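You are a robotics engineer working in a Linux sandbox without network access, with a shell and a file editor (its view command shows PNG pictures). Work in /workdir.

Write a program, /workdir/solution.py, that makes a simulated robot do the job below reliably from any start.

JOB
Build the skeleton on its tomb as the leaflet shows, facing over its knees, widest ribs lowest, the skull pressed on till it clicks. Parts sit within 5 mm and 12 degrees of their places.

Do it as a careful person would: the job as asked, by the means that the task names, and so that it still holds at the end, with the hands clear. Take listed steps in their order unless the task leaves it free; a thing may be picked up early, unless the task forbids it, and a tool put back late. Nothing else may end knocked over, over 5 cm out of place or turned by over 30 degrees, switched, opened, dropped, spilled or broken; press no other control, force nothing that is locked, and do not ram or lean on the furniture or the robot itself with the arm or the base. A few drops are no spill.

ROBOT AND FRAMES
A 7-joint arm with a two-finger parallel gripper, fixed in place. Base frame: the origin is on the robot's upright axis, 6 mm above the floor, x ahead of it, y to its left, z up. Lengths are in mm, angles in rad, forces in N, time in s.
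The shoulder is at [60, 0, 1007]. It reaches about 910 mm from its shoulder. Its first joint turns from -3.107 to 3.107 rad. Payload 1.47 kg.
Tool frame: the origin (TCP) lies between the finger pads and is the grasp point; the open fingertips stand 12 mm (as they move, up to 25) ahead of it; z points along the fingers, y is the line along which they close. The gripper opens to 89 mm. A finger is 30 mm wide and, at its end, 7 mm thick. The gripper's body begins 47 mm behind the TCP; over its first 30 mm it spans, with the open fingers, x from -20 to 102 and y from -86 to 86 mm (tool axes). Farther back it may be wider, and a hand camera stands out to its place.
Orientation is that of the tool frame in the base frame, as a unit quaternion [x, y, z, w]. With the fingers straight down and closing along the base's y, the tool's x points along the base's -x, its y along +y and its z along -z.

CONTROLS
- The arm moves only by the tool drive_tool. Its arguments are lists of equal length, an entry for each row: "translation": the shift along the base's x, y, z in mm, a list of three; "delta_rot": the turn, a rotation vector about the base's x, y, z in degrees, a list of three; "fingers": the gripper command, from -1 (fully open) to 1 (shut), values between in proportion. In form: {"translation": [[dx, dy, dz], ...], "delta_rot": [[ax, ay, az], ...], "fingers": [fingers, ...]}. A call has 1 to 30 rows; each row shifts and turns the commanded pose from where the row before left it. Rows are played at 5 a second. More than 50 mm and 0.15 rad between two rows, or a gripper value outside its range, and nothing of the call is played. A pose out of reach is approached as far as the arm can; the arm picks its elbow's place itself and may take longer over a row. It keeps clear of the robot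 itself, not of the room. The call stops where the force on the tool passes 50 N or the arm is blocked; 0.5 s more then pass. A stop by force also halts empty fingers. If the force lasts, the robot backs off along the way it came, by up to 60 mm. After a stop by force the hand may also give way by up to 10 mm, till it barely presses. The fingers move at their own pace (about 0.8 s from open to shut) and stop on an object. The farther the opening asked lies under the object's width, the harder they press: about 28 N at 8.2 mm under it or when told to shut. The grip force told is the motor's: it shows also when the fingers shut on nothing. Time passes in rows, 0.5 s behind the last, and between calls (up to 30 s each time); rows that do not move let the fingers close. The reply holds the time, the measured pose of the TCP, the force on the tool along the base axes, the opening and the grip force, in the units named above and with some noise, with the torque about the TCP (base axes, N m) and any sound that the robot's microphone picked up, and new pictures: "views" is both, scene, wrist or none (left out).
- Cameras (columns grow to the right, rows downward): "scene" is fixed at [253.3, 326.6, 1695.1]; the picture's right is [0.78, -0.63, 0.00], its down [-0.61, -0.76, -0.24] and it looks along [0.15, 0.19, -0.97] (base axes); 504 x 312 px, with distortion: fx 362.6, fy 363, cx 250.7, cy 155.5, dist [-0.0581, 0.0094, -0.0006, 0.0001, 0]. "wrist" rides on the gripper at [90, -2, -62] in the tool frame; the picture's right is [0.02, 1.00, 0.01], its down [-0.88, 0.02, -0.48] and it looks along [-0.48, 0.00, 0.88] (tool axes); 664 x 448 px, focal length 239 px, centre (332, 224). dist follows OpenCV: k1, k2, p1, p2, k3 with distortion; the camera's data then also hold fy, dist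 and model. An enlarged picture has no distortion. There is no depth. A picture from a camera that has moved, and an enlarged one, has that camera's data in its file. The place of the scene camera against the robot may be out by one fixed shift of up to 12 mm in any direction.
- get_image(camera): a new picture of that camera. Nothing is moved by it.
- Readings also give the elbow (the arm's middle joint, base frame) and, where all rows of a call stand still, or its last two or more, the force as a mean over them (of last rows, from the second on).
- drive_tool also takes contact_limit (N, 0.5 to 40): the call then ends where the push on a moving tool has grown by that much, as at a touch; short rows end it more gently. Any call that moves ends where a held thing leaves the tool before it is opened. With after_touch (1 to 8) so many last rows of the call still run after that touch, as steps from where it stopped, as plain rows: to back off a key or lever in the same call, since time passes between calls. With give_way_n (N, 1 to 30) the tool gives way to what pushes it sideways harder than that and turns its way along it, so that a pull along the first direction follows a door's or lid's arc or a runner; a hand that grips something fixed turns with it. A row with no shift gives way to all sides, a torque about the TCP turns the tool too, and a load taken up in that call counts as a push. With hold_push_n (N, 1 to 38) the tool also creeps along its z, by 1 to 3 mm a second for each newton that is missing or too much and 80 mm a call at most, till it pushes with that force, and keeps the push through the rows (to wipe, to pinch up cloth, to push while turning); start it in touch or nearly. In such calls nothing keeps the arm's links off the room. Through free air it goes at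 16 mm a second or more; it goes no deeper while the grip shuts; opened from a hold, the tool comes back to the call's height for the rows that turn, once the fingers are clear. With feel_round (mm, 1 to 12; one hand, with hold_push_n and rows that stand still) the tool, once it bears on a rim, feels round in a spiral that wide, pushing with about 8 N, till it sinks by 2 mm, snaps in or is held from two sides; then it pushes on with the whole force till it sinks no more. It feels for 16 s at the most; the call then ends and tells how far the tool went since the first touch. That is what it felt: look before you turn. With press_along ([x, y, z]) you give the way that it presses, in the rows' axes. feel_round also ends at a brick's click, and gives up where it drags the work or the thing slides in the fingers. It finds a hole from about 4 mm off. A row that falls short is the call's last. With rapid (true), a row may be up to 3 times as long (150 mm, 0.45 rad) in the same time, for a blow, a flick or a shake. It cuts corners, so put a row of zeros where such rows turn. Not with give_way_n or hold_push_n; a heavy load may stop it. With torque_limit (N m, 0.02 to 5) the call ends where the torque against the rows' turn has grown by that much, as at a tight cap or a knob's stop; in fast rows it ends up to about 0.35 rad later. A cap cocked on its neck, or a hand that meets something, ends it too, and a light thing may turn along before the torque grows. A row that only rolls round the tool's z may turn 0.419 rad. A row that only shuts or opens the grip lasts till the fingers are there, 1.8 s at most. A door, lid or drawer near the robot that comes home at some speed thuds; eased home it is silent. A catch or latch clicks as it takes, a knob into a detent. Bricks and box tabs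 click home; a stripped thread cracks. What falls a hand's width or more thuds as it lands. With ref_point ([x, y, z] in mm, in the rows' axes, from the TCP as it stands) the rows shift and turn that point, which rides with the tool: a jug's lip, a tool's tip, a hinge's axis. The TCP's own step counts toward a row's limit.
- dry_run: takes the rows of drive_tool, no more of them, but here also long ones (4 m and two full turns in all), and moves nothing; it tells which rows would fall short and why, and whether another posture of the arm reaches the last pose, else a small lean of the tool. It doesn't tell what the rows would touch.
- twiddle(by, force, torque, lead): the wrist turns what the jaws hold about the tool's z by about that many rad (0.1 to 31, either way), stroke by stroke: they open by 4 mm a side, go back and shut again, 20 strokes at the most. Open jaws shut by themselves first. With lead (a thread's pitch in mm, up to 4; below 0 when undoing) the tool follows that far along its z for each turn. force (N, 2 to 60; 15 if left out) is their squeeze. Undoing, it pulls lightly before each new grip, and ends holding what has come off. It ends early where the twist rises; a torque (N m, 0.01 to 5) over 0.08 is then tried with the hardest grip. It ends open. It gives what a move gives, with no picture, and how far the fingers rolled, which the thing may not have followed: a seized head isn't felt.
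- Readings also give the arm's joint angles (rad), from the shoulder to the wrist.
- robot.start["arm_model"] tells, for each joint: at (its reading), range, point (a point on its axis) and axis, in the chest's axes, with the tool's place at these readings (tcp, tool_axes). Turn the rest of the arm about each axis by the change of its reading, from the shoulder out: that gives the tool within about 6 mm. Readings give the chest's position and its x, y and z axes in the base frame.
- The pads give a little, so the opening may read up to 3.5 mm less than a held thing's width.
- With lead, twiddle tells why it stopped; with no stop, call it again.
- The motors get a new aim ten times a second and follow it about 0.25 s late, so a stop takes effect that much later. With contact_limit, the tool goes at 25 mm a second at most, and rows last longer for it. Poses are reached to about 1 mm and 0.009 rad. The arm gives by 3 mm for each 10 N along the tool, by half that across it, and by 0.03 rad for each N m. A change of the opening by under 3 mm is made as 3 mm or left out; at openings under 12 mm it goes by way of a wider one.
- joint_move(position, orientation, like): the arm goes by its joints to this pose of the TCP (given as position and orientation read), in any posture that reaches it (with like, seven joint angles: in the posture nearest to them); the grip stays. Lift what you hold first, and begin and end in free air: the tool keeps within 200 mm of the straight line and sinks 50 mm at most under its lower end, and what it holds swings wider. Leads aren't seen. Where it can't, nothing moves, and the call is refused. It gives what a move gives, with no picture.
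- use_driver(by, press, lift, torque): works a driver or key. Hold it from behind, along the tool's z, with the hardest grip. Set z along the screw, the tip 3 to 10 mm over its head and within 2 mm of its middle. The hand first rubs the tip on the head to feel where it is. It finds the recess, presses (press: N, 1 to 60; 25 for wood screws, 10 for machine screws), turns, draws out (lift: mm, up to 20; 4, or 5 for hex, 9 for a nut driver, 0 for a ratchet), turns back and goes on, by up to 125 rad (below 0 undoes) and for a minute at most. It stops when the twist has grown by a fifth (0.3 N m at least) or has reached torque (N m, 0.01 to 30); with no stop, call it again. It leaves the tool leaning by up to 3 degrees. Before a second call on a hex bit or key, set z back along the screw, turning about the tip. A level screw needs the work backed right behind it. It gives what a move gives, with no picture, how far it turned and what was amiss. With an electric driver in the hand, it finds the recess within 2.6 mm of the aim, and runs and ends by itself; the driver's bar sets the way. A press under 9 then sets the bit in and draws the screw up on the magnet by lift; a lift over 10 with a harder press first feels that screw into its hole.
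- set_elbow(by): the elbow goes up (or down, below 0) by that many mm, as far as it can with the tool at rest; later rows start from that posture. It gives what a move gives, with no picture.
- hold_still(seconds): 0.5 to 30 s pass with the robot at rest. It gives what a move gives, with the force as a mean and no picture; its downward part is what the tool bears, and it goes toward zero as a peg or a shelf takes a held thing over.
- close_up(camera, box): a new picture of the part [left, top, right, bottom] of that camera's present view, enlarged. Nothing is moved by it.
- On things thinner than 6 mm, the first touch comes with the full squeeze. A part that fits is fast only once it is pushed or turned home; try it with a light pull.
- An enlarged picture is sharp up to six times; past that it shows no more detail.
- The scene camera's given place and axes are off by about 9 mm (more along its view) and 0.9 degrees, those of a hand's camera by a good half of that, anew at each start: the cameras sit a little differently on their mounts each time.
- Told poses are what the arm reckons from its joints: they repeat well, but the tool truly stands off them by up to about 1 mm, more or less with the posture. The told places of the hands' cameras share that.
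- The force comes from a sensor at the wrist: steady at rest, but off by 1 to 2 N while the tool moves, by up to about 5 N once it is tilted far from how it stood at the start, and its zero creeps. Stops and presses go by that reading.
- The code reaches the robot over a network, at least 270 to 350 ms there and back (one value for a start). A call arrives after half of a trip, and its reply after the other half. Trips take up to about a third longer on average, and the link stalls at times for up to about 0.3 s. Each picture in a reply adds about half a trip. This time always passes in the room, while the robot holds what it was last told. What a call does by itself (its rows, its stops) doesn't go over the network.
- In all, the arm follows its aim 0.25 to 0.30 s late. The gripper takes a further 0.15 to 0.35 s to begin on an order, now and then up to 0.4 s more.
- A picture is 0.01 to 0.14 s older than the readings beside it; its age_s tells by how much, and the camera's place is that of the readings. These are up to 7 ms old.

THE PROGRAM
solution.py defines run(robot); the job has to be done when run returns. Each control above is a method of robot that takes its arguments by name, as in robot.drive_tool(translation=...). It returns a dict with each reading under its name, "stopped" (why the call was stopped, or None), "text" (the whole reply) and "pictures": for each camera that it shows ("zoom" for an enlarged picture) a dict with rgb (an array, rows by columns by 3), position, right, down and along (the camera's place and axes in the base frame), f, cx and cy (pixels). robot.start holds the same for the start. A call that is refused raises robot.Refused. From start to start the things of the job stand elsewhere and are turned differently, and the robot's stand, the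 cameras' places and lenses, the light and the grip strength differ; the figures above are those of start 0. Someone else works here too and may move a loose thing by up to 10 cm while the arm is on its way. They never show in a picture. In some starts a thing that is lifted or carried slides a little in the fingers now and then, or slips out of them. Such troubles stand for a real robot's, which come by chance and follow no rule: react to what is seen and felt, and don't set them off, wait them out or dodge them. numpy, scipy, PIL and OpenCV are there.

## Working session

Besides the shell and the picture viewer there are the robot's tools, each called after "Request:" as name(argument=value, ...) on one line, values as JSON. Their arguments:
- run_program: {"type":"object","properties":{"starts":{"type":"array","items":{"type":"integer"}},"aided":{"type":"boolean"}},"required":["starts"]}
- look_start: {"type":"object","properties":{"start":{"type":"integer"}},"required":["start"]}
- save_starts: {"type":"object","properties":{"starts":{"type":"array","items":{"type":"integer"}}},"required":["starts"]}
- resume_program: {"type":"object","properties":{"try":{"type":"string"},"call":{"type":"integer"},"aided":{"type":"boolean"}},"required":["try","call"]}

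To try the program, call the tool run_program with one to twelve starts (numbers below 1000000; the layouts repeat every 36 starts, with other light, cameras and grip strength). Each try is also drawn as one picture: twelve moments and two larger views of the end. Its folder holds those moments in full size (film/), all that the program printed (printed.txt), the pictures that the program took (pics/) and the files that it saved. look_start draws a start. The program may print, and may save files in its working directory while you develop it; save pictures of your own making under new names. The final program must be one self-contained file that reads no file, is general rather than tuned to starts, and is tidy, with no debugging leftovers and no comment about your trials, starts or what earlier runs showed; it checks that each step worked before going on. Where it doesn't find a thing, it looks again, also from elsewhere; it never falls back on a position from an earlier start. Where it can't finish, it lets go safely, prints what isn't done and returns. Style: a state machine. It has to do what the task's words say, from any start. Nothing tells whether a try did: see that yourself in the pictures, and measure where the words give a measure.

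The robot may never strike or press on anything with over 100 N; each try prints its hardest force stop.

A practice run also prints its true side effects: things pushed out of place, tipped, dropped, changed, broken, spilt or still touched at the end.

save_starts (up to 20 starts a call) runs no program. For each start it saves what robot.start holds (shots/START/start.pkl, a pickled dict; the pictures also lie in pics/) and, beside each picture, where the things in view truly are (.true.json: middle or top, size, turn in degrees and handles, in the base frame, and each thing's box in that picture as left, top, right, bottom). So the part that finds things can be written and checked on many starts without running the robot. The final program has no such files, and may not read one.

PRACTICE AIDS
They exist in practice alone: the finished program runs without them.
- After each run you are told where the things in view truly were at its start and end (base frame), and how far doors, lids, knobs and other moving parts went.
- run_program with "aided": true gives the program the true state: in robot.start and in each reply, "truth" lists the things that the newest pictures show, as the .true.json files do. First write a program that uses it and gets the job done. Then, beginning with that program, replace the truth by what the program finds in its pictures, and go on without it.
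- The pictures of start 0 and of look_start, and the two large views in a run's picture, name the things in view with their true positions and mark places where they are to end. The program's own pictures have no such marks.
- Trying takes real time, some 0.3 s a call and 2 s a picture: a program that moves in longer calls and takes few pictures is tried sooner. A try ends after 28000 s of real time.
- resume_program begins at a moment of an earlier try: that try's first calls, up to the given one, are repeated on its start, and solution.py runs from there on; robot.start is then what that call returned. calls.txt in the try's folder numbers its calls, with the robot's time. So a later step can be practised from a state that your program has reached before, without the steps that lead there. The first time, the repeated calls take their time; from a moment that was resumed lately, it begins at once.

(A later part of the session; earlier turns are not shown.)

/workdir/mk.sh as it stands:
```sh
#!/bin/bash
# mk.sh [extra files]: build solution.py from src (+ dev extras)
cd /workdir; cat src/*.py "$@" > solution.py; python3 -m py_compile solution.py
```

Request:
run_program(starts=[181,177,183,184,185,186,187,188,189,190,191,216])

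```text
start 181: the program ran to its end; ended at 1065 s after 526 calls; force stops 0; side effects: none; picture: runs/057_start181/film.png
truly, at the start (base frame, mm): stone tomb middle [257.0, 416.0, 831.0], turned -26.0 degrees; pelvis middle [435.0, 271.0, 746.0], turned 153.0 degrees; vertebra middle [447.0, 565.0, 741.0], turned -20.0 degrees; vertebra middle [235.0, 349.0, 741.0], turned 122.0 degrees; wide rib ring middle [539.0, 483.0, 743.0], turned -63.0 degrees; middle rib ring middle [471.0, 403.0, 743.0], turned 92.0 degrees; narrow rib ring middle [331.0, 322.0, 743.0], turned -84.0 degrees; shoulder bone middle [354.0, 515.0, 742.0], turned 61.0 degrees; skeleton leg middle [148.0, 626.0, 783.0], turned -46.0 degrees; skeleton arm middle [223.0, 668.0, 838.0], turned -46.0 degrees; skeleton leg middle [184.0, 589.0, 783.0], turned -46.0 degrees; skeleton arm middle [258.0, 701.0, 838.0], turned -46.0 degrees; skull middle [303.0, 544.0, 760.0], turned -134.0 degrees; limb holder middle [226.0, 665.0, 773.0], turned -46.0 degrees
truly, at the end (base frame, mm): stone tomb middle [257.0, 416.0, 831.0], turned -26.0 degrees; pelvis middle [264.0, 429.0, 821.0], turned -26.0 degrees; vertebra middle [263.0, 430.0, 850.0], turned -26.0 degrees; vertebra middle [263.0, 429.0, 838.0], turned 67.0 degrees; wide rib ring middle [257.0, 416.0, 863.0], turned -26.0 degrees; middle rib ring middle [258.0, 417.0, 878.0], turned -26.0 degrees; narrow rib ring middle [258.0, 418.0, 893.0], turned -26.0 degrees; shoulder bone middle [264.0, 429.0, 908.0], turned -25.0 degrees; skeleton leg middle [215.0, 379.0, 783.0], turned -26.0 degrees; skeleton arm middle [209.0, 455.0, 943.0], turned 155.0 degrees; skeleton leg middle [256.0, 360.0, 783.0],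 turned -26.0 degrees; skeleton arm middle [318.0, 403.0, 942.0], turned -25.0 degrees; skull middle [262.0, 426.0, 941.0], turned -26.0 degrees; limb holder middle [227.0, 665.0, 773.0], turned -46.0 degrees; skeleton leaflet middle [514.0, 736.0, 862.0], turned -45.0 degrees; pumpkin knob middle [134.0, 716.0, 750.0], turned -172.0 degrees
APPROACH: the shoulder bone is no longer as it was
All bones are on the tomb and the skull has clicked.

start 177: the program ran to its end; ended at 1065 s after 508 calls; force stops 0; side effects: none; picture: runs/057_start177/film.png
truly, at the start (base frame, mm): stone tomb middle [470.0, 407.0, 839.0], turned 149.0 degrees; pelvis middle [453.0, 277.0, 759.0], turned 30.0 degrees; vertebra middle [273.0, 534.0, 755.0], turned -23.0 degrees; vertebra middle [510.0, 177.0, 755.0], turned -123.0 degrees; wide rib ring middle [509.0, 528.0, 756.0], turned -84.0 degrees; middle rib ring middle [584.0, 332.0, 756.0], turned -103.0 degrees; narrow rib ring middle [620.0, 267.0, 756.0], turned 136.0 degrees; shoulder bone middle [713.0, 369.0, 756.0], turned 78.0 degrees; skeleton leg middle [354.0, 565.0, 794.0], turned -29.0 degrees; skeleton arm middle [410.0, 623.0, 845.0], turned -29.0 degrees; skeleton leg middle [396.0, 542.0, 794.0], turned -29.0 degrees; skeleton arm middle [431.0, 661.0, 845.0], turned -29.0 degrees; skull middle [585.0, 472.0, 772.0], turned -54.0 degrees
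truly, at the end (base frame, mm): stone tomb middle [470.0, 407.0, 839.0], turned 149.0 degrees; pelvis middle [463.0, 395.0, 830.0], turned 149.0 degrees; vertebra middle [463.0, 395.0, 845.0], turned 61.0 degrees; vertebra middle [463.0, 395.0, 856.0], turned 58.0 degrees; wide rib ring middle [470.0, 407.0, 868.0], turned 149.0 degrees; middle rib ring middle [469.0, 406.0, 882.0], turned 149.0 degrees; narrow rib ring middle [468.0, 404.0, 896.0], turned 149.0 degrees; shoulder bone middle [462.0, 395.0, 910.0], turned 149.0 degrees; skeleton leg middle [512.0, 436.0, 794.0], turned 149.0 degrees; skeleton arm middle [414.0, 424.0, 942.0], turned 149.0 degrees; skeleton leg middle [476.0, 458.0, 794.0], turned 149.0 degrees; skeleton arm middle [510.0, 366.0, 942.0], turned -31.0 degrees; skull middle [464.0, 397.0, 941.0], turned 149.0 degrees; limb holder middle [410.0, 621.0, 784.0], turned -29.0 degrees; pumpkin knob middle [356.0, 711.0, 763.0], turned 121.0 degrees; battery candle middle [312.0, 765.0, 782.0], turned 152.0 degrees
CARRY: the bone has slipped out
All bones are on the tomb and the skull has clicked.

start 183: the program ran to its end; ended at 1055 s after 526 calls; force stops 0; side effects: none; picture: runs/057_start183/film.png
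truly, at the start (base frame, mm): stone tomb middle [284.0, 417.0, 825.0], turned -58.0 degrees; pelvis middle [408.0, 513.0, 746.0], turned -96.0 degrees; vertebra middle [477.0, 409.0, 742.0], turned -109.0 degrees; vertebra middle [299.0, 252.0, 742.0], turned 137.0 degrees; wide rib ring middle [528.0, 339.0, 743.0], turned 163.0 degrees; middle rib ring middle [359.0, 538.0, 743.0], turned 35.0 degrees; narrow rib ring middle [180.0, 327.0, 743.0], turned 127.0 degrees; shoulder bone middle [399.0, 283.0, 743.0], turned 172.0 degrees; skeleton leg middle [189.0, 527.0, 781.0], turned -34.0 degrees; skeleton arm middle [249.0, 580.0, 831.0], turned -34.0 degrees; skeleton leg middle [229.0, 501.0, 781.0], turned -34.0 degrees; skeleton arm middle [273.0, 616.0, 831.0], turned -34.0 degrees; skull middle [138.0, 437.0, 759.0], turned -166.0 degrees; limb holder middle [252.0, 577.0, 771.0], turned -34.0 degrees
truly, at the end (base frame, mm): stone tomb middle [285.0, 417.0, 825.0], turned -58.0 degrees; pelvis middle [296.0, 425.0, 816.0], turned -58.0 degrees; vertebra middle [296.0, 425.0, 831.0], turned -148.0 degrees; vertebra middle [296.0, 425.0, 842.0], turned 32.0 degrees; wide rib ring middle [285.0, 418.0, 854.0], turned -58.0 degrees; middle rib ring middle [286.0, 418.0, 868.0], turned -58.0 degrees; narrow rib ring middle [287.0, 419.0, 882.0], turned -58.0 degrees; shoulder bone middle [297.0, 425.0, 896.0], turned -58.0 degrees; skeleton leg middle [234.0, 410.0, 781.0], turned -58.0 degrees; skeleton arm middle [326.0, 378.0, 928.0], turned -58.0 degrees; skeleton leg middle [256.0, 374.0, 781.0], turned -58.0 degrees; skeleton arm middle [267.0, 472.0, 928.0], turned 122.0 degrees; skull middle [294.0, 423.0, 926.0], turned -58.0 degrees
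GRIP: the fingers did not close on the pelvis
All bones are on the tomb and the skull has clicked.

start 184: the program ran to its end; ended at 926 s after 431 calls; force stops 0; side effects: none; picture: runs/057_start184/film.png
truly, at the start (base frame, mm): stone tomb middle [538.0, 410.0, 825.0], turned -133.0 degrees; pelvis middle [430.0, 385.0, 742.0], turned 145.0 degrees; vertebra middle [668.0, 336.0, 737.0], turned -43.0 degrees; vertebra middle [440.0, 516.0, 737.0], turned -163.0 degrees; wide rib ring middle [384.0, 321.0, 739.0], turned 132.0 degrees; middle rib ring middle [439.0, 216.0, 739.0], turned -120.0 degrees; narrow rib ring middle [274.0, 495.0, 739.0], turned 106.0 degrees; shoulder bone middle [474.0, 295.0, 739.0], turned -49.0 degrees; skeleton leg middle [336.0, 574.0, 778.0], turned -52.0 degrees; skeleton arm middle [413.0, 607.0, 832.0], turned -52.0 degrees; skeleton leg middle [367.0, 534.0, 778.0], turned -52.0 degrees; skeleton arm middle [449.0, 636.0, 832.0], turned -52.0 degrees; skull middle [221.0, 596.0, 756.0], turned 143.0 degrees; limb holder middle [415.0, 604.0, 768.0], turned -52.0 degrees; pumpkin knob middle [366.0, 735.0, 746.0], turned 98.0 degrees
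truly, at the end (base frame, mm): stone tomb middle [538.0, 410.0, 825.0], turned -133.0 degrees; pelvis middle [549.0, 400.0, 816.0], turned -133.0 degrees; vertebra middle [549.0, 400.0, 832.0], turned -133.0 degrees; wide rib ring middle [538.0, 410.0, 856.0], turned -133.0 degrees; middle rib ring middle [539.0, 409.0, 871.0], turned -133.0 degrees; narrow rib ring middle [541.0, 408.0, 885.0], turned -133.0 degrees; shoulder bone middle [549.0, 400.0, 900.0], turned -135.0 degrees; skeleton leg middle [488.0, 428.0, 779.0], turned -133.0 degrees; skeleton arm middle [590.0, 442.0, 933.0], turned 45.0 degrees; skeleton leg middle [517.0, 460.0, 779.0], turned -133.0 degrees; skeleton arm middle [508.0, 358.0, 933.0], turned -135.0 degrees; skull middle [547.0, 402.0, 932.0], turned -134.0 degrees; limb holder middle [415.0, 603.0, 768.0], turned -52.0 degrees; pumpkin knob middle [366.0, 735.0, 746.0], turned 98.0 degrees; skeleton leaflet middle [705.0, 638.0, 872.0], turned -41.0 degrees; battery candle middle [289.0, 827.0, 767.0], turned -175.0 degrees
All bones are on the tomb and the skull has clicked.

start 185: the program ran to its end; ended at 1009 s after 509 calls; force stops 0; side effects: none; picture: runs/057_start185/film.png
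truly, at the start (base frame, mm): stone tomb middle [510.0, 379.0, 829.0], turned 101.0 degrees; pelvis middle [272.0, 305.0, 750.0], turned 58.0 degrees; vertebra middle [466.0, 214.0, 746.0], turned -34.0 degrees; vertebra middle [464.0, 498.0, 746.0], turned 94.0 degrees; wide rib ring middle [186.0, 595.0, 747.0], turned 150.0 degrees; middle rib ring middle [310.0, 242.0, 747.0], turned -44.0 degrees; narrow rib ring middle [537.0, 271.0, 747.0], turned 5.0 degrees; shoulder bone middle [349.0, 323.0, 747.0], turned -35.0 degrees; skeleton leg middle [240.0, 464.0, 785.0], turned -38.0 degrees; skeleton arm middle [303.0, 512.0, 836.0], turned -38.0 degrees; skeleton leg middle [277.0, 435.0, 785.0], turned -38.0 degrees; skeleton arm middle [331.0, 547.0, 836.0], turned -38.0 degrees; skull middle [161.0, 437.0, 763.0], turned -74.0 degrees; limb holder middle [306.0, 510.0, 775.0], turned -38.0 degrees; battery candle middle [190.0, 667.0, 777.0], turned 145.0 degrees; pumpkin knob middle [287.0, 629.0, 755.0], turned 170.0 degrees
truly, at the end (base frame, mm): stone tomb middle [510.0, 379.0, 829.0], turned 101.0 degrees; pelvis middle [497.0, 376.0, 820.0], turned -79.0 degrees; vertebra middle [496.0, 376.0, 836.0], turned 11.0 degrees; vertebra middle [496.0, 376.0, 846.0], turned 99.0 degrees; wide rib ring middle [510.0, 379.0, 859.0], turned 101.0 degrees; middle rib ring middle [508.0, 379.0, 873.0], turned 101.0 degrees; narrow rib ring middle [507.0, 378.0, 887.0], turned 101.0 degrees; shoulder bone middle [496.0, 376.0, 900.0], turned -79.0 degrees; skeleton leg middle [560.0, 367.0, 785.0], turned 101.0 degrees; skeleton arm middle [507.0, 321.0, 932.0], turned -79.0 degrees; skeleton leg middle [552.0, 408.0, 785.0], turned 101.0 degrees; skeleton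 arm middle [486.0, 431.0, 933.0], turned 101.0 degrees; skull middle [499.0, 377.0, 931.0], turned 101.0 degrees; skeleton leaflet middle [589.0, 596.0, 883.0], turned -49.0 degrees
CARRY: the bone has slipped out
All bones are on the tomb and the skull has clicked.

start 186: the program ran to its end; ended at 885 s after 442 calls; force stops 0; side effects: none; picture: runs/057_start186/film.png
truly, at the start (base frame, mm): stone tomb middle [436.0, 419.0, 842.0], turned -63.0 degrees; pelvis middle [534.0, 498.0, 760.0], turned 60.0 degrees; vertebra middle [361.0, 341.0, 755.0], turned 16.0 degrees; vertebra middle [420.0, 114.0, 755.0], turned 130.0 degrees; wide rib ring middle [496.0, 241.0, 757.0], turned -6.0 degrees; middle rib ring middle [417.0, 185.0, 757.0], turned 160.0 degrees; narrow rib ring middle [397.0, 267.0, 757.0], turned 169.0 degrees; shoulder bone middle [647.0, 311.0, 756.0], turned -8.0 degrees; skeleton leg middle [302.0, 569.0, 796.0], turned -71.0 degrees; skeleton arm middle [384.0, 576.0, 849.0], turned -71.0 degrees; skeleton leg middle [318.0, 522.0, 796.0], turned -71.0 degrees; skeleton arm middle [427.0, 591.0, 849.0], turned -71.0 degrees; skull middle [255.0, 418.0, 773.0], turned -162.0 degrees; battery candle middle [223.0, 686.0, 788.0], turned 143.0 degrees; limb holder middle [385.0, 572.0, 786.0], turned -71.0 degrees
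truly, at the end (base frame, mm): stone tomb middle [436.0, 419.0, 842.0], turned -63.0 degrees; pelvis middle [449.0, 425.0, 833.0], turned -62.0 degrees; vertebra middle [449.0, 425.0, 849.0], turned 27.0 degrees; wide rib ring middle [436.0, 420.0, 873.0], turned -63.0 degrees; middle rib ring middle [437.0, 420.0, 888.0], turned -63.0 degrees; narrow rib ring middle [438.0, 421.0, 902.0], turned -63.0 degrees; shoulder bone middle [449.0, 426.0, 916.0], turned 117.0 degrees; skeleton leg middle [382.0, 416.0, 796.0], turned -63.0 degrees; skeleton arm middle [423.0, 477.0, 950.0], turned 117.0 degrees; skeleton leg middle [402.0, 378.0, 796.0], turned -63.0 degrees; skeleton arm middle [475.0, 374.0, 950.0], turned -63.0 degrees; skull middle [446.0, 424.0, 948.0], turned -64.0 degrees; limb holder middle [385.0, 572.0, 786.0], turned -70.0 degrees; battery candle middle [223.0, 686.0, 788.0], turned 143.0 degrees; pumpkin knob middle [289.0, 695.0, 765.0], turned 163.0 degrees
All bones are on the tomb and the skull has clicked.

start 187: the program ran to its end; ended at 897 s after 435 calls; force stops 0; side effects: none; picture: runs/057_start187/film.png
truly, at the start (base frame, mm): stone tomb middle [264.0, 398.0, 836.0], turned 102.0 degrees; pelvis middle [424.0, 355.0, 751.0], turned 8.0 degrees; vertebra middle [233.0, 668.0, 746.0], turned -66.0 degrees; vertebra middle [496.0, 426.0, 746.0], turned 15.0 degrees; wide rib ring middle [265.0, 284.0, 748.0], turned -104.0 degrees; middle rib ring middle [80.0, 573.0, 748.0], turned 118.0 degrees; narrow rib ring middle [424.0, 222.0, 748.0], turned 93.0 degrees; shoulder bone middle [169.0, 337.0, 747.0], turned -28.0 degrees; skeleton leg middle [140.0, 515.0, 788.0], turned -43.0 degrees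; skeleton arm middle [212.0, 561.0, 842.0], turned -43.0 degrees; skeleton leg middle [178.0, 480.0, 788.0], turned -43.0 degrees; skeleton arm middle [243.0, 596.0, 842.0], turned -43.0 degrees; skull middle [350.0, 567.0, 765.0], turned -12.0 degrees
truly, at the end (base frame, mm): stone tomb middle [264.0, 398.0, 836.0], turned 103.0 degrees; pelvis middle [250.0, 395.0, 826.0], turned 102.0 degrees; vertebra middle [249.0, 395.0, 854.0], turned 10.0 degrees; vertebra middle [250.0, 395.0, 842.0], turned 10.0 degrees; wide rib ring middle [264.0, 398.0, 867.0], turned 102.0 degrees; middle rib ring middle [263.0, 398.0, 882.0], turned 103.0 degrees; narrow rib ring middle [262.0, 397.0, 897.0], turned 102.0 degrees; shoulder bone middle [249.0, 395.0, 911.0], turned -77.0 degrees; skeleton leg middle [318.0, 387.0, 788.0], turned 103.0 degrees; skeleton arm middle [236.0, 453.0, 946.0], turned 103.0 degrees; skeleton leg middle [308.0, 431.0, 788.0], turned 103.0 degrees; skeleton arm middle [262.0, 337.0, 946.0], turned -77.0 degrees; skull middle [253.0, 396.0, 944.0], turned 103.0 degrees; skeleton leaflet middle [531.0, 634.0, 875.0], turned -39.0 degrees; limb holder middle [215.0, 558.0, 778.0], turned -42.0 degrees; pumpkin knob middle [142.0, 639.0, 754.0], turned 127.0 degrees
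All bones are on the tomb and the skull has clicked.

start 188: the program ran to its end; ended at 1024 s after 522 calls; force stops 0; side effects: none; picture: runs/057_start188/film.png
truly, at the start (base frame, mm): stone tomb middle [351.0, 459.0, 834.0], turned -135.0 degrees; pelvis middle [432.0, 181.0, 758.0], turned 113.0 degrees; vertebra middle [476.0, 225.0, 754.0], turned 11.0 degrees; vertebra middle [447.0, 245.0, 754.0], turned -65.0 degrees; wide rib ring middle [314.0, 246.0, 755.0], turned 67.0 degrees; middle rib ring middle [403.0, 318.0, 755.0], turned -14.0 degrees; narrow rib ring middle [186.0, 410.0, 755.0], turned -136.0 degrees; shoulder bone middle [501.0, 413.0, 755.0], turned 55.0 degrees; skeleton leg middle [237.0, 524.0, 791.0], turned -20.0 degrees; skeleton arm middle [280.0, 587.0, 840.0], turned -20.0 degrees; skeleton leg middle [281.0, 509.0, 791.0], turned -20.0 degrees; skeleton arm middle [295.0, 627.0, 840.0], turned -20.0 degrees; skull middle [99.0, 565.0, 771.0], turned -17.0 degrees; limb holder middle [284.0, 585.0, 782.0], turned -20.0 degrees; pumpkin knob middle [213.0, 635.0, 763.0], turned 122.0 degrees; skeleton leaflet middle [585.0, 642.0, 877.0], turned -35.0 degrees
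truly, at the end (base frame, mm): stone tomb middle [372.0, 437.0, 834.0], turned -135.0 degrees; pelvis middle [382.0, 428.0, 825.0], turned -134.0 degrees; vertebra middle [382.0, 428.0, 840.0], turned 135.0 degrees; wide rib ring middle [373.0, 438.0, 862.0], turned -135.0 degrees; middle rib ring middle [374.0, 437.0, 876.0], turned -135.0 degrees; narrow rib ring middle [374.0, 436.0, 889.0], turned -135.0 degrees; shoulder bone middle [382.0, 428.0, 902.0], turned 45.0 degrees; skeleton leg middle [354.0, 483.0, 792.0], turned -135.0 degrees; skeleton arm middle [344.0, 390.0, 933.0], turned -135.0 degrees; skeleton leg middle [326.0, 455.0, 792.0], turned -135.0 degrees; skeleton arm middle [420.0, 466.0, 933.0], turned 45.0 degrees; skull middle [380.0, 430.0, 932.0], turned -136.0 degrees; limb holder middle [284.0, 586.0, 782.0], turned -20.0 degrees; pumpkin knob middle [213.0, 635.0, 763.0], turned 122.0 degrees; battery candle middle [144.0, 720.0, 783.0], turned 90.0 degrees; lantern roof middle [255.0, 776.0, 779.0], turned -58.0 degrees
All bones are on the tomb and the skull has clicked.

start 189: the program ran to its end; ended at 1246 s after 636 calls; force stops 0; side effects: none; picture: runs/057_start189/film.png
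truly, at the start (base frame, mm): stone tomb middle [325.0, 357.0, 818.0], turned -91.0 degrees; pelvis middle [387.0, 505.0, 745.0], turned -121.0 degrees; vertebra middle [429.0, 502.0, 740.0], turned -73.0 degrees; vertebra middle [192.0, 309.0, 740.0], turned -137.0 degrees; wide rib ring middle [508.0, 264.0, 742.0], turned -22.0 degrees; middle rib ring middle [371.0, 237.0, 742.0], turned 147.0 degrees; narrow rib ring middle [392.0, 161.0, 742.0], turned -57.0 degrees; shoulder bone middle [491.0, 375.0, 741.0], turned -105.0 degrees; skeleton leg middle [158.0, 459.0, 777.0], turned -56.0 degrees; skeleton arm middle [228.0, 483.0, 824.0], turned -56.0 degrees; skeleton leg middle [183.0, 422.0, 777.0], turned -56.0 degrees; skeleton arm middle [262.0, 506.0, 824.0], turned -56.0 degrees; skull middle [269.0, 592.0, 757.0], turned 158.0 degrees; limb holder middle [230.0, 480.0, 768.0], turned -56.0 degrees; pumpkin knob middle [165.0, 645.0, 749.0], turned 148.0 degrees
truly, at the end (base frame, mm): stone tomb middle [325.0, 357.0, 818.0], turned -91.0 degrees; pelvis middle [338.0, 357.0, 810.0], turned 88.0 degrees; vertebra middle [338.0, 357.0, 824.0], turned 179.0 degrees; vertebra middle [338.0, 357.0, 834.0], turned 179.0 degrees; wide rib ring middle [325.0, 357.0, 845.0], turned -91.0 degrees; middle rib ring middle [327.0, 357.0, 858.0], turned -91.0 degrees; narrow rib ring middle [328.0, 357.0, 871.0], turned -91.0 degrees; shoulder bone middle [339.0, 357.0, 884.0], turned 89.0 degrees; skeleton leg middle [282.0, 377.0, 777.0], turned -91.0 degrees; skeleton arm middle [339.0, 409.0, 914.0], turned 89.0 degrees; skeleton leg middle [281.0, 338.0, 777.0], turned -91.0 degrees; skeleton arm middle [338.0, 305.0, 914.0], turned -91.0 degrees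; skull middle [336.0, 357.0, 913.0], turned -92.0 degrees; limb holder middle [230.0, 480.0, 768.0], turned -56.0 degrees; skeleton leaflet middle [574.0, 640.0, 867.0], turned -57.0 degrees; pumpkin knob middle [165.0, 645.0, 749.0], turned 148.0 degrees
CARRY: the bone has slipped out
CARRY: the bone has slipped out
All bones are on the tomb and the skull has clicked.

start 190: the program ran to its end; ended at 1671 s after 865 calls; force stops 0; side effects: none; picture: runs/057_start190/film.png
truly, at the start (base frame, mm): stone tomb middle [367.0, 444.0, 837.0], turned -137.0 degrees; pelvis middle [247.0, 347.0, 751.0], turned 22.0 degrees; vertebra middle [462.0, 414.0, 746.0], turned 123.0 degrees; vertebra middle [135.0, 384.0, 746.0], turned 123.0 degrees; wide rib ring middle [335.0, 255.0, 748.0], turned 81.0 degrees; middle rib ring middle [472.0, 302.0, 748.0], turned 135.0 degrees; narrow rib ring middle [485.0, 469.0, 748.0], turned 43.0 degrees; shoulder bone middle [442.0, 216.0, 747.0], turned -8.0 degrees; skeleton leg middle [245.0, 511.0, 788.0], turned -39.0 degrees; skeleton arm middle [314.0, 562.0, 844.0], turned -39.0 degrees; skeleton leg middle [285.0, 478.0, 788.0], turned -39.0 degrees; skeleton arm middle [344.0, 599.0, 844.0], turned -39.0 degrees; skull middle [94.0, 542.0, 765.0], turned 16.0 degrees
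truly, at the end (base frame, mm): stone tomb middle [383.0, 399.0, 837.0], turned -111.0 degrees; pelvis middle [397.0, 394.0, 827.0], turned 69.0 degrees; vertebra middle [397.0, 394.0, 855.0], turned 68.0 degrees; vertebra middle [397.0, 394.0, 843.0], turned 159.0 degrees; wide rib ring middle [383.0, 399.0, 869.0], turned -111.0 degrees; middle rib ring middle [384.0, 398.0, 884.0], turned -111.0 degrees; narrow rib ring middle [386.0, 398.0, 899.0], turned -111.0 degrees; shoulder bone middle [397.0, 393.0, 914.0], turned 70.0 degrees; skeleton leg middle [343.0, 438.0, 788.0], turned -111.0 degrees; skeleton arm middle [418.0, 450.0, 948.0], turned 70.0 degrees; skeleton leg middle [327.0, 395.0, 788.0], turned -111.0 degrees; skeleton arm middle [376.0, 336.0, 948.0], turned -110.0 degrees; skull middle [394.0, 395.0, 947.0], turned -111.0 degrees; skeleton leaflet middle [572.0, 606.0, 873.0], turned -41.0 degrees; limb holder middle [317.0, 559.0, 778.0], turned -39.0 degrees
CARRY: the bone has slipped out
ADAPT: the wide rib ring has slid too far in the fingers
APPROACH: the narrow rib ring is no longer as it was
CARRY: the bone has slipped out
CARRY: the bone has slipped out
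All bones are on the tomb and the skull has clicked.

start 191: the program ran to its end; ended at 882 s after 441 calls; force stops 0; side effects: none; picture: runs/057_start191/film.png
truly, at the start (base frame, mm): stone tomb middle [434.0, 389.0, 833.0], turned -57.0 degrees; pelvis middle [168.0, 430.0, 750.0], turned 162.0 degrees; vertebra middle [249.0, 560.0, 745.0], turned -34.0 degrees; vertebra middle [407.0, 219.0, 745.0], turned -96.0 degrees; wide rib ring middle [321.0, 314.0, 747.0], turned -20.0 degrees; middle rib ring middle [465.0, 281.0, 747.0], turned -97.0 degrees; narrow rib ring middle [637.0, 329.0, 747.0], turned 57.0 degrees; shoulder bone middle [464.0, 523.0, 746.0], turned -144.0 degrees; skeleton leg middle [279.0, 490.0, 786.0], turned -48.0 degrees; skeleton arm middle [352.0, 528.0, 839.0], turned -48.0 degrees; skeleton leg middle [313.0, 453.0, 786.0], turned -48.0 degrees; skeleton arm middle [386.0, 559.0, 839.0], turned -48.0 degrees; skull middle [523.0, 302.0, 763.0], turned 157.0 degrees; limb holder middle [355.0, 525.0, 776.0], turned -48.0 degrees; pumpkin knob middle [274.0, 636.0, 754.0], turned 174.0 degrees
truly, at the end (base frame, mm): stone tomb middle [434.0, 389.0, 833.0], turned -58.0 degrees; pelvis middle [447.0, 398.0, 823.0], turned -58.0 degrees; vertebra middle [447.0, 398.0, 850.0], turned -146.0 degrees; vertebra middle [447.0, 397.0, 839.0], turned -143.0 degrees; wide rib ring middle [434.0, 390.0, 863.0], turned -58.0 degrees; middle rib ring middle [436.0, 390.0, 878.0], turned -58.0 degrees; narrow rib ring middle [437.0, 391.0, 892.0], turned -58.0 degrees; shoulder bone middle [447.0, 397.0, 907.0], turned 122.0 degrees; skeleton leg middle [381.0, 382.0, 786.0], turned -58.0 degrees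; skeleton arm middle [478.0, 348.0, 940.0], turned -58.0 degrees; skeleton leg middle [405.0, 345.0, 786.0], turned -58.0 degrees; skeleton arm middle [416.0, 446.0, 940.0], turned 122.0 degrees; skull middle [444.0, 396.0, 939.0], turned -57.0 degrees; limb holder middle [355.0, 525.0, 776.0], turned -47.0 degrees; pumpkin knob middle [274.0, 636.0, 754.0], turned 174.0 degrees; battery candle middle [161.0, 671.0, 776.0], turned 138.0 degrees
All bones are on the tomb and the skull has clicked.

start 216: the program ran to its end; ended at 836 s after 428 calls; force stops 0; side effects: none; picture: runs/057_start216/film.png
truly, at the start (base frame, mm): stone tomb middle [404.0, 500.0, 820.0], turned -55.0 degrees; pelvis middle [270.0, 467.0, 743.0], turned -118.0 degrees; vertebra middle [485.0, 615.0, 739.0], turned -90.0 degrees; vertebra middle [305.0, 521.0, 739.0], turned -53.0 degrees; wide rib ring middle [216.0, 669.0, 740.0], turned -150.0 degrees; middle rib ring middle [442.0, 313.0, 740.0], turned -125.0 degrees; narrow rib ring middle [564.0, 457.0, 740.0], turned 90.0 degrees; shoulder bone middle [506.0, 586.0, 740.0], turned 27.0 degrees; skeleton leg middle [248.0, 603.0, 777.0], turned -46.0 degrees; skeleton arm middle [315.0, 641.0, 826.0], turned -46.0 degrees; skeleton leg middle [280.0, 569.0, 777.0], turned -46.0 degrees; skeleton arm middle [346.0, 670.0, 826.0], turned -46.0 degrees; skull middle [337.0, 389.0, 756.0], turned 44.0 degrees; limb holder middle [317.0, 638.0, 767.0], turned -46.0 degrees; pumpkin knob middle [188.0, 754.0, 748.0], turned 111.0 degrees
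truly, at the end (base frame, mm): stone tomb middle [405.0, 500.0, 820.0], turned -55.0 degrees; pelvis middle [416.0, 507.0, 811.0], turned -55.0 degrees; vertebra middle [416.0, 507.0, 826.0], turned -145.0 degrees; wide rib ring middle [405.0, 500.0, 848.0], turned -55.0 degrees; middle rib ring middle [406.0, 501.0, 862.0], turned -55.0 degrees; narrow rib ring middle [407.0, 501.0, 875.0], turned -55.0 degrees; shoulder bone middle [416.0, 508.0, 888.0], turned 125.0 degrees; skeleton leg middle [356.0, 490.0, 777.0], turned -55.0 degrees; skeleton arm middle [385.0, 552.0, 919.0], turned 125.0 degrees; skeleton leg middle [379.0, 457.0, 777.0], turned -55.0 degrees; skeleton arm middle [446.0, 463.0, 919.0], turned -55.0 degrees; skull middle [413.0, 506.0, 918.0], turned -55.0 degrees; limb holder middle [317.0, 637.0, 767.0], turned -46.0 degrees; pumpkin knob middle [188.0, 754.0, 748.0], turned 111.0 degrees; battery candle middle [126.0, 826.0, 769.0], turned 120.0 degrees; lantern roof middle [279.0, 890.0, 765.0], turned -61.0 degrees
All bones are on the tomb and the skull has clicked.
```

```bash
cd /workdir && cp -r src tmp/src_057 && ./mk.sh && wc -l solution.py && awk 'length>120' solution.py; grep -n -i "open(\|pickle\|imwrite\|imread\|truth\|debug\|trial\|start [0-9]" solution.py; python3 -m pyflakes solution.py 2>&1 | head; tail -5 solution.py; md5sum solution.py
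```

```text
2387 solution.py
python3.13: No module named pyflakes
        arm.drive(drawn_back(arm.aim, 40), stride=8)


def run(robot):
    Builder(robot).run()
212b12d6afba5f61551ef0cadad7b63b  solution.py
```

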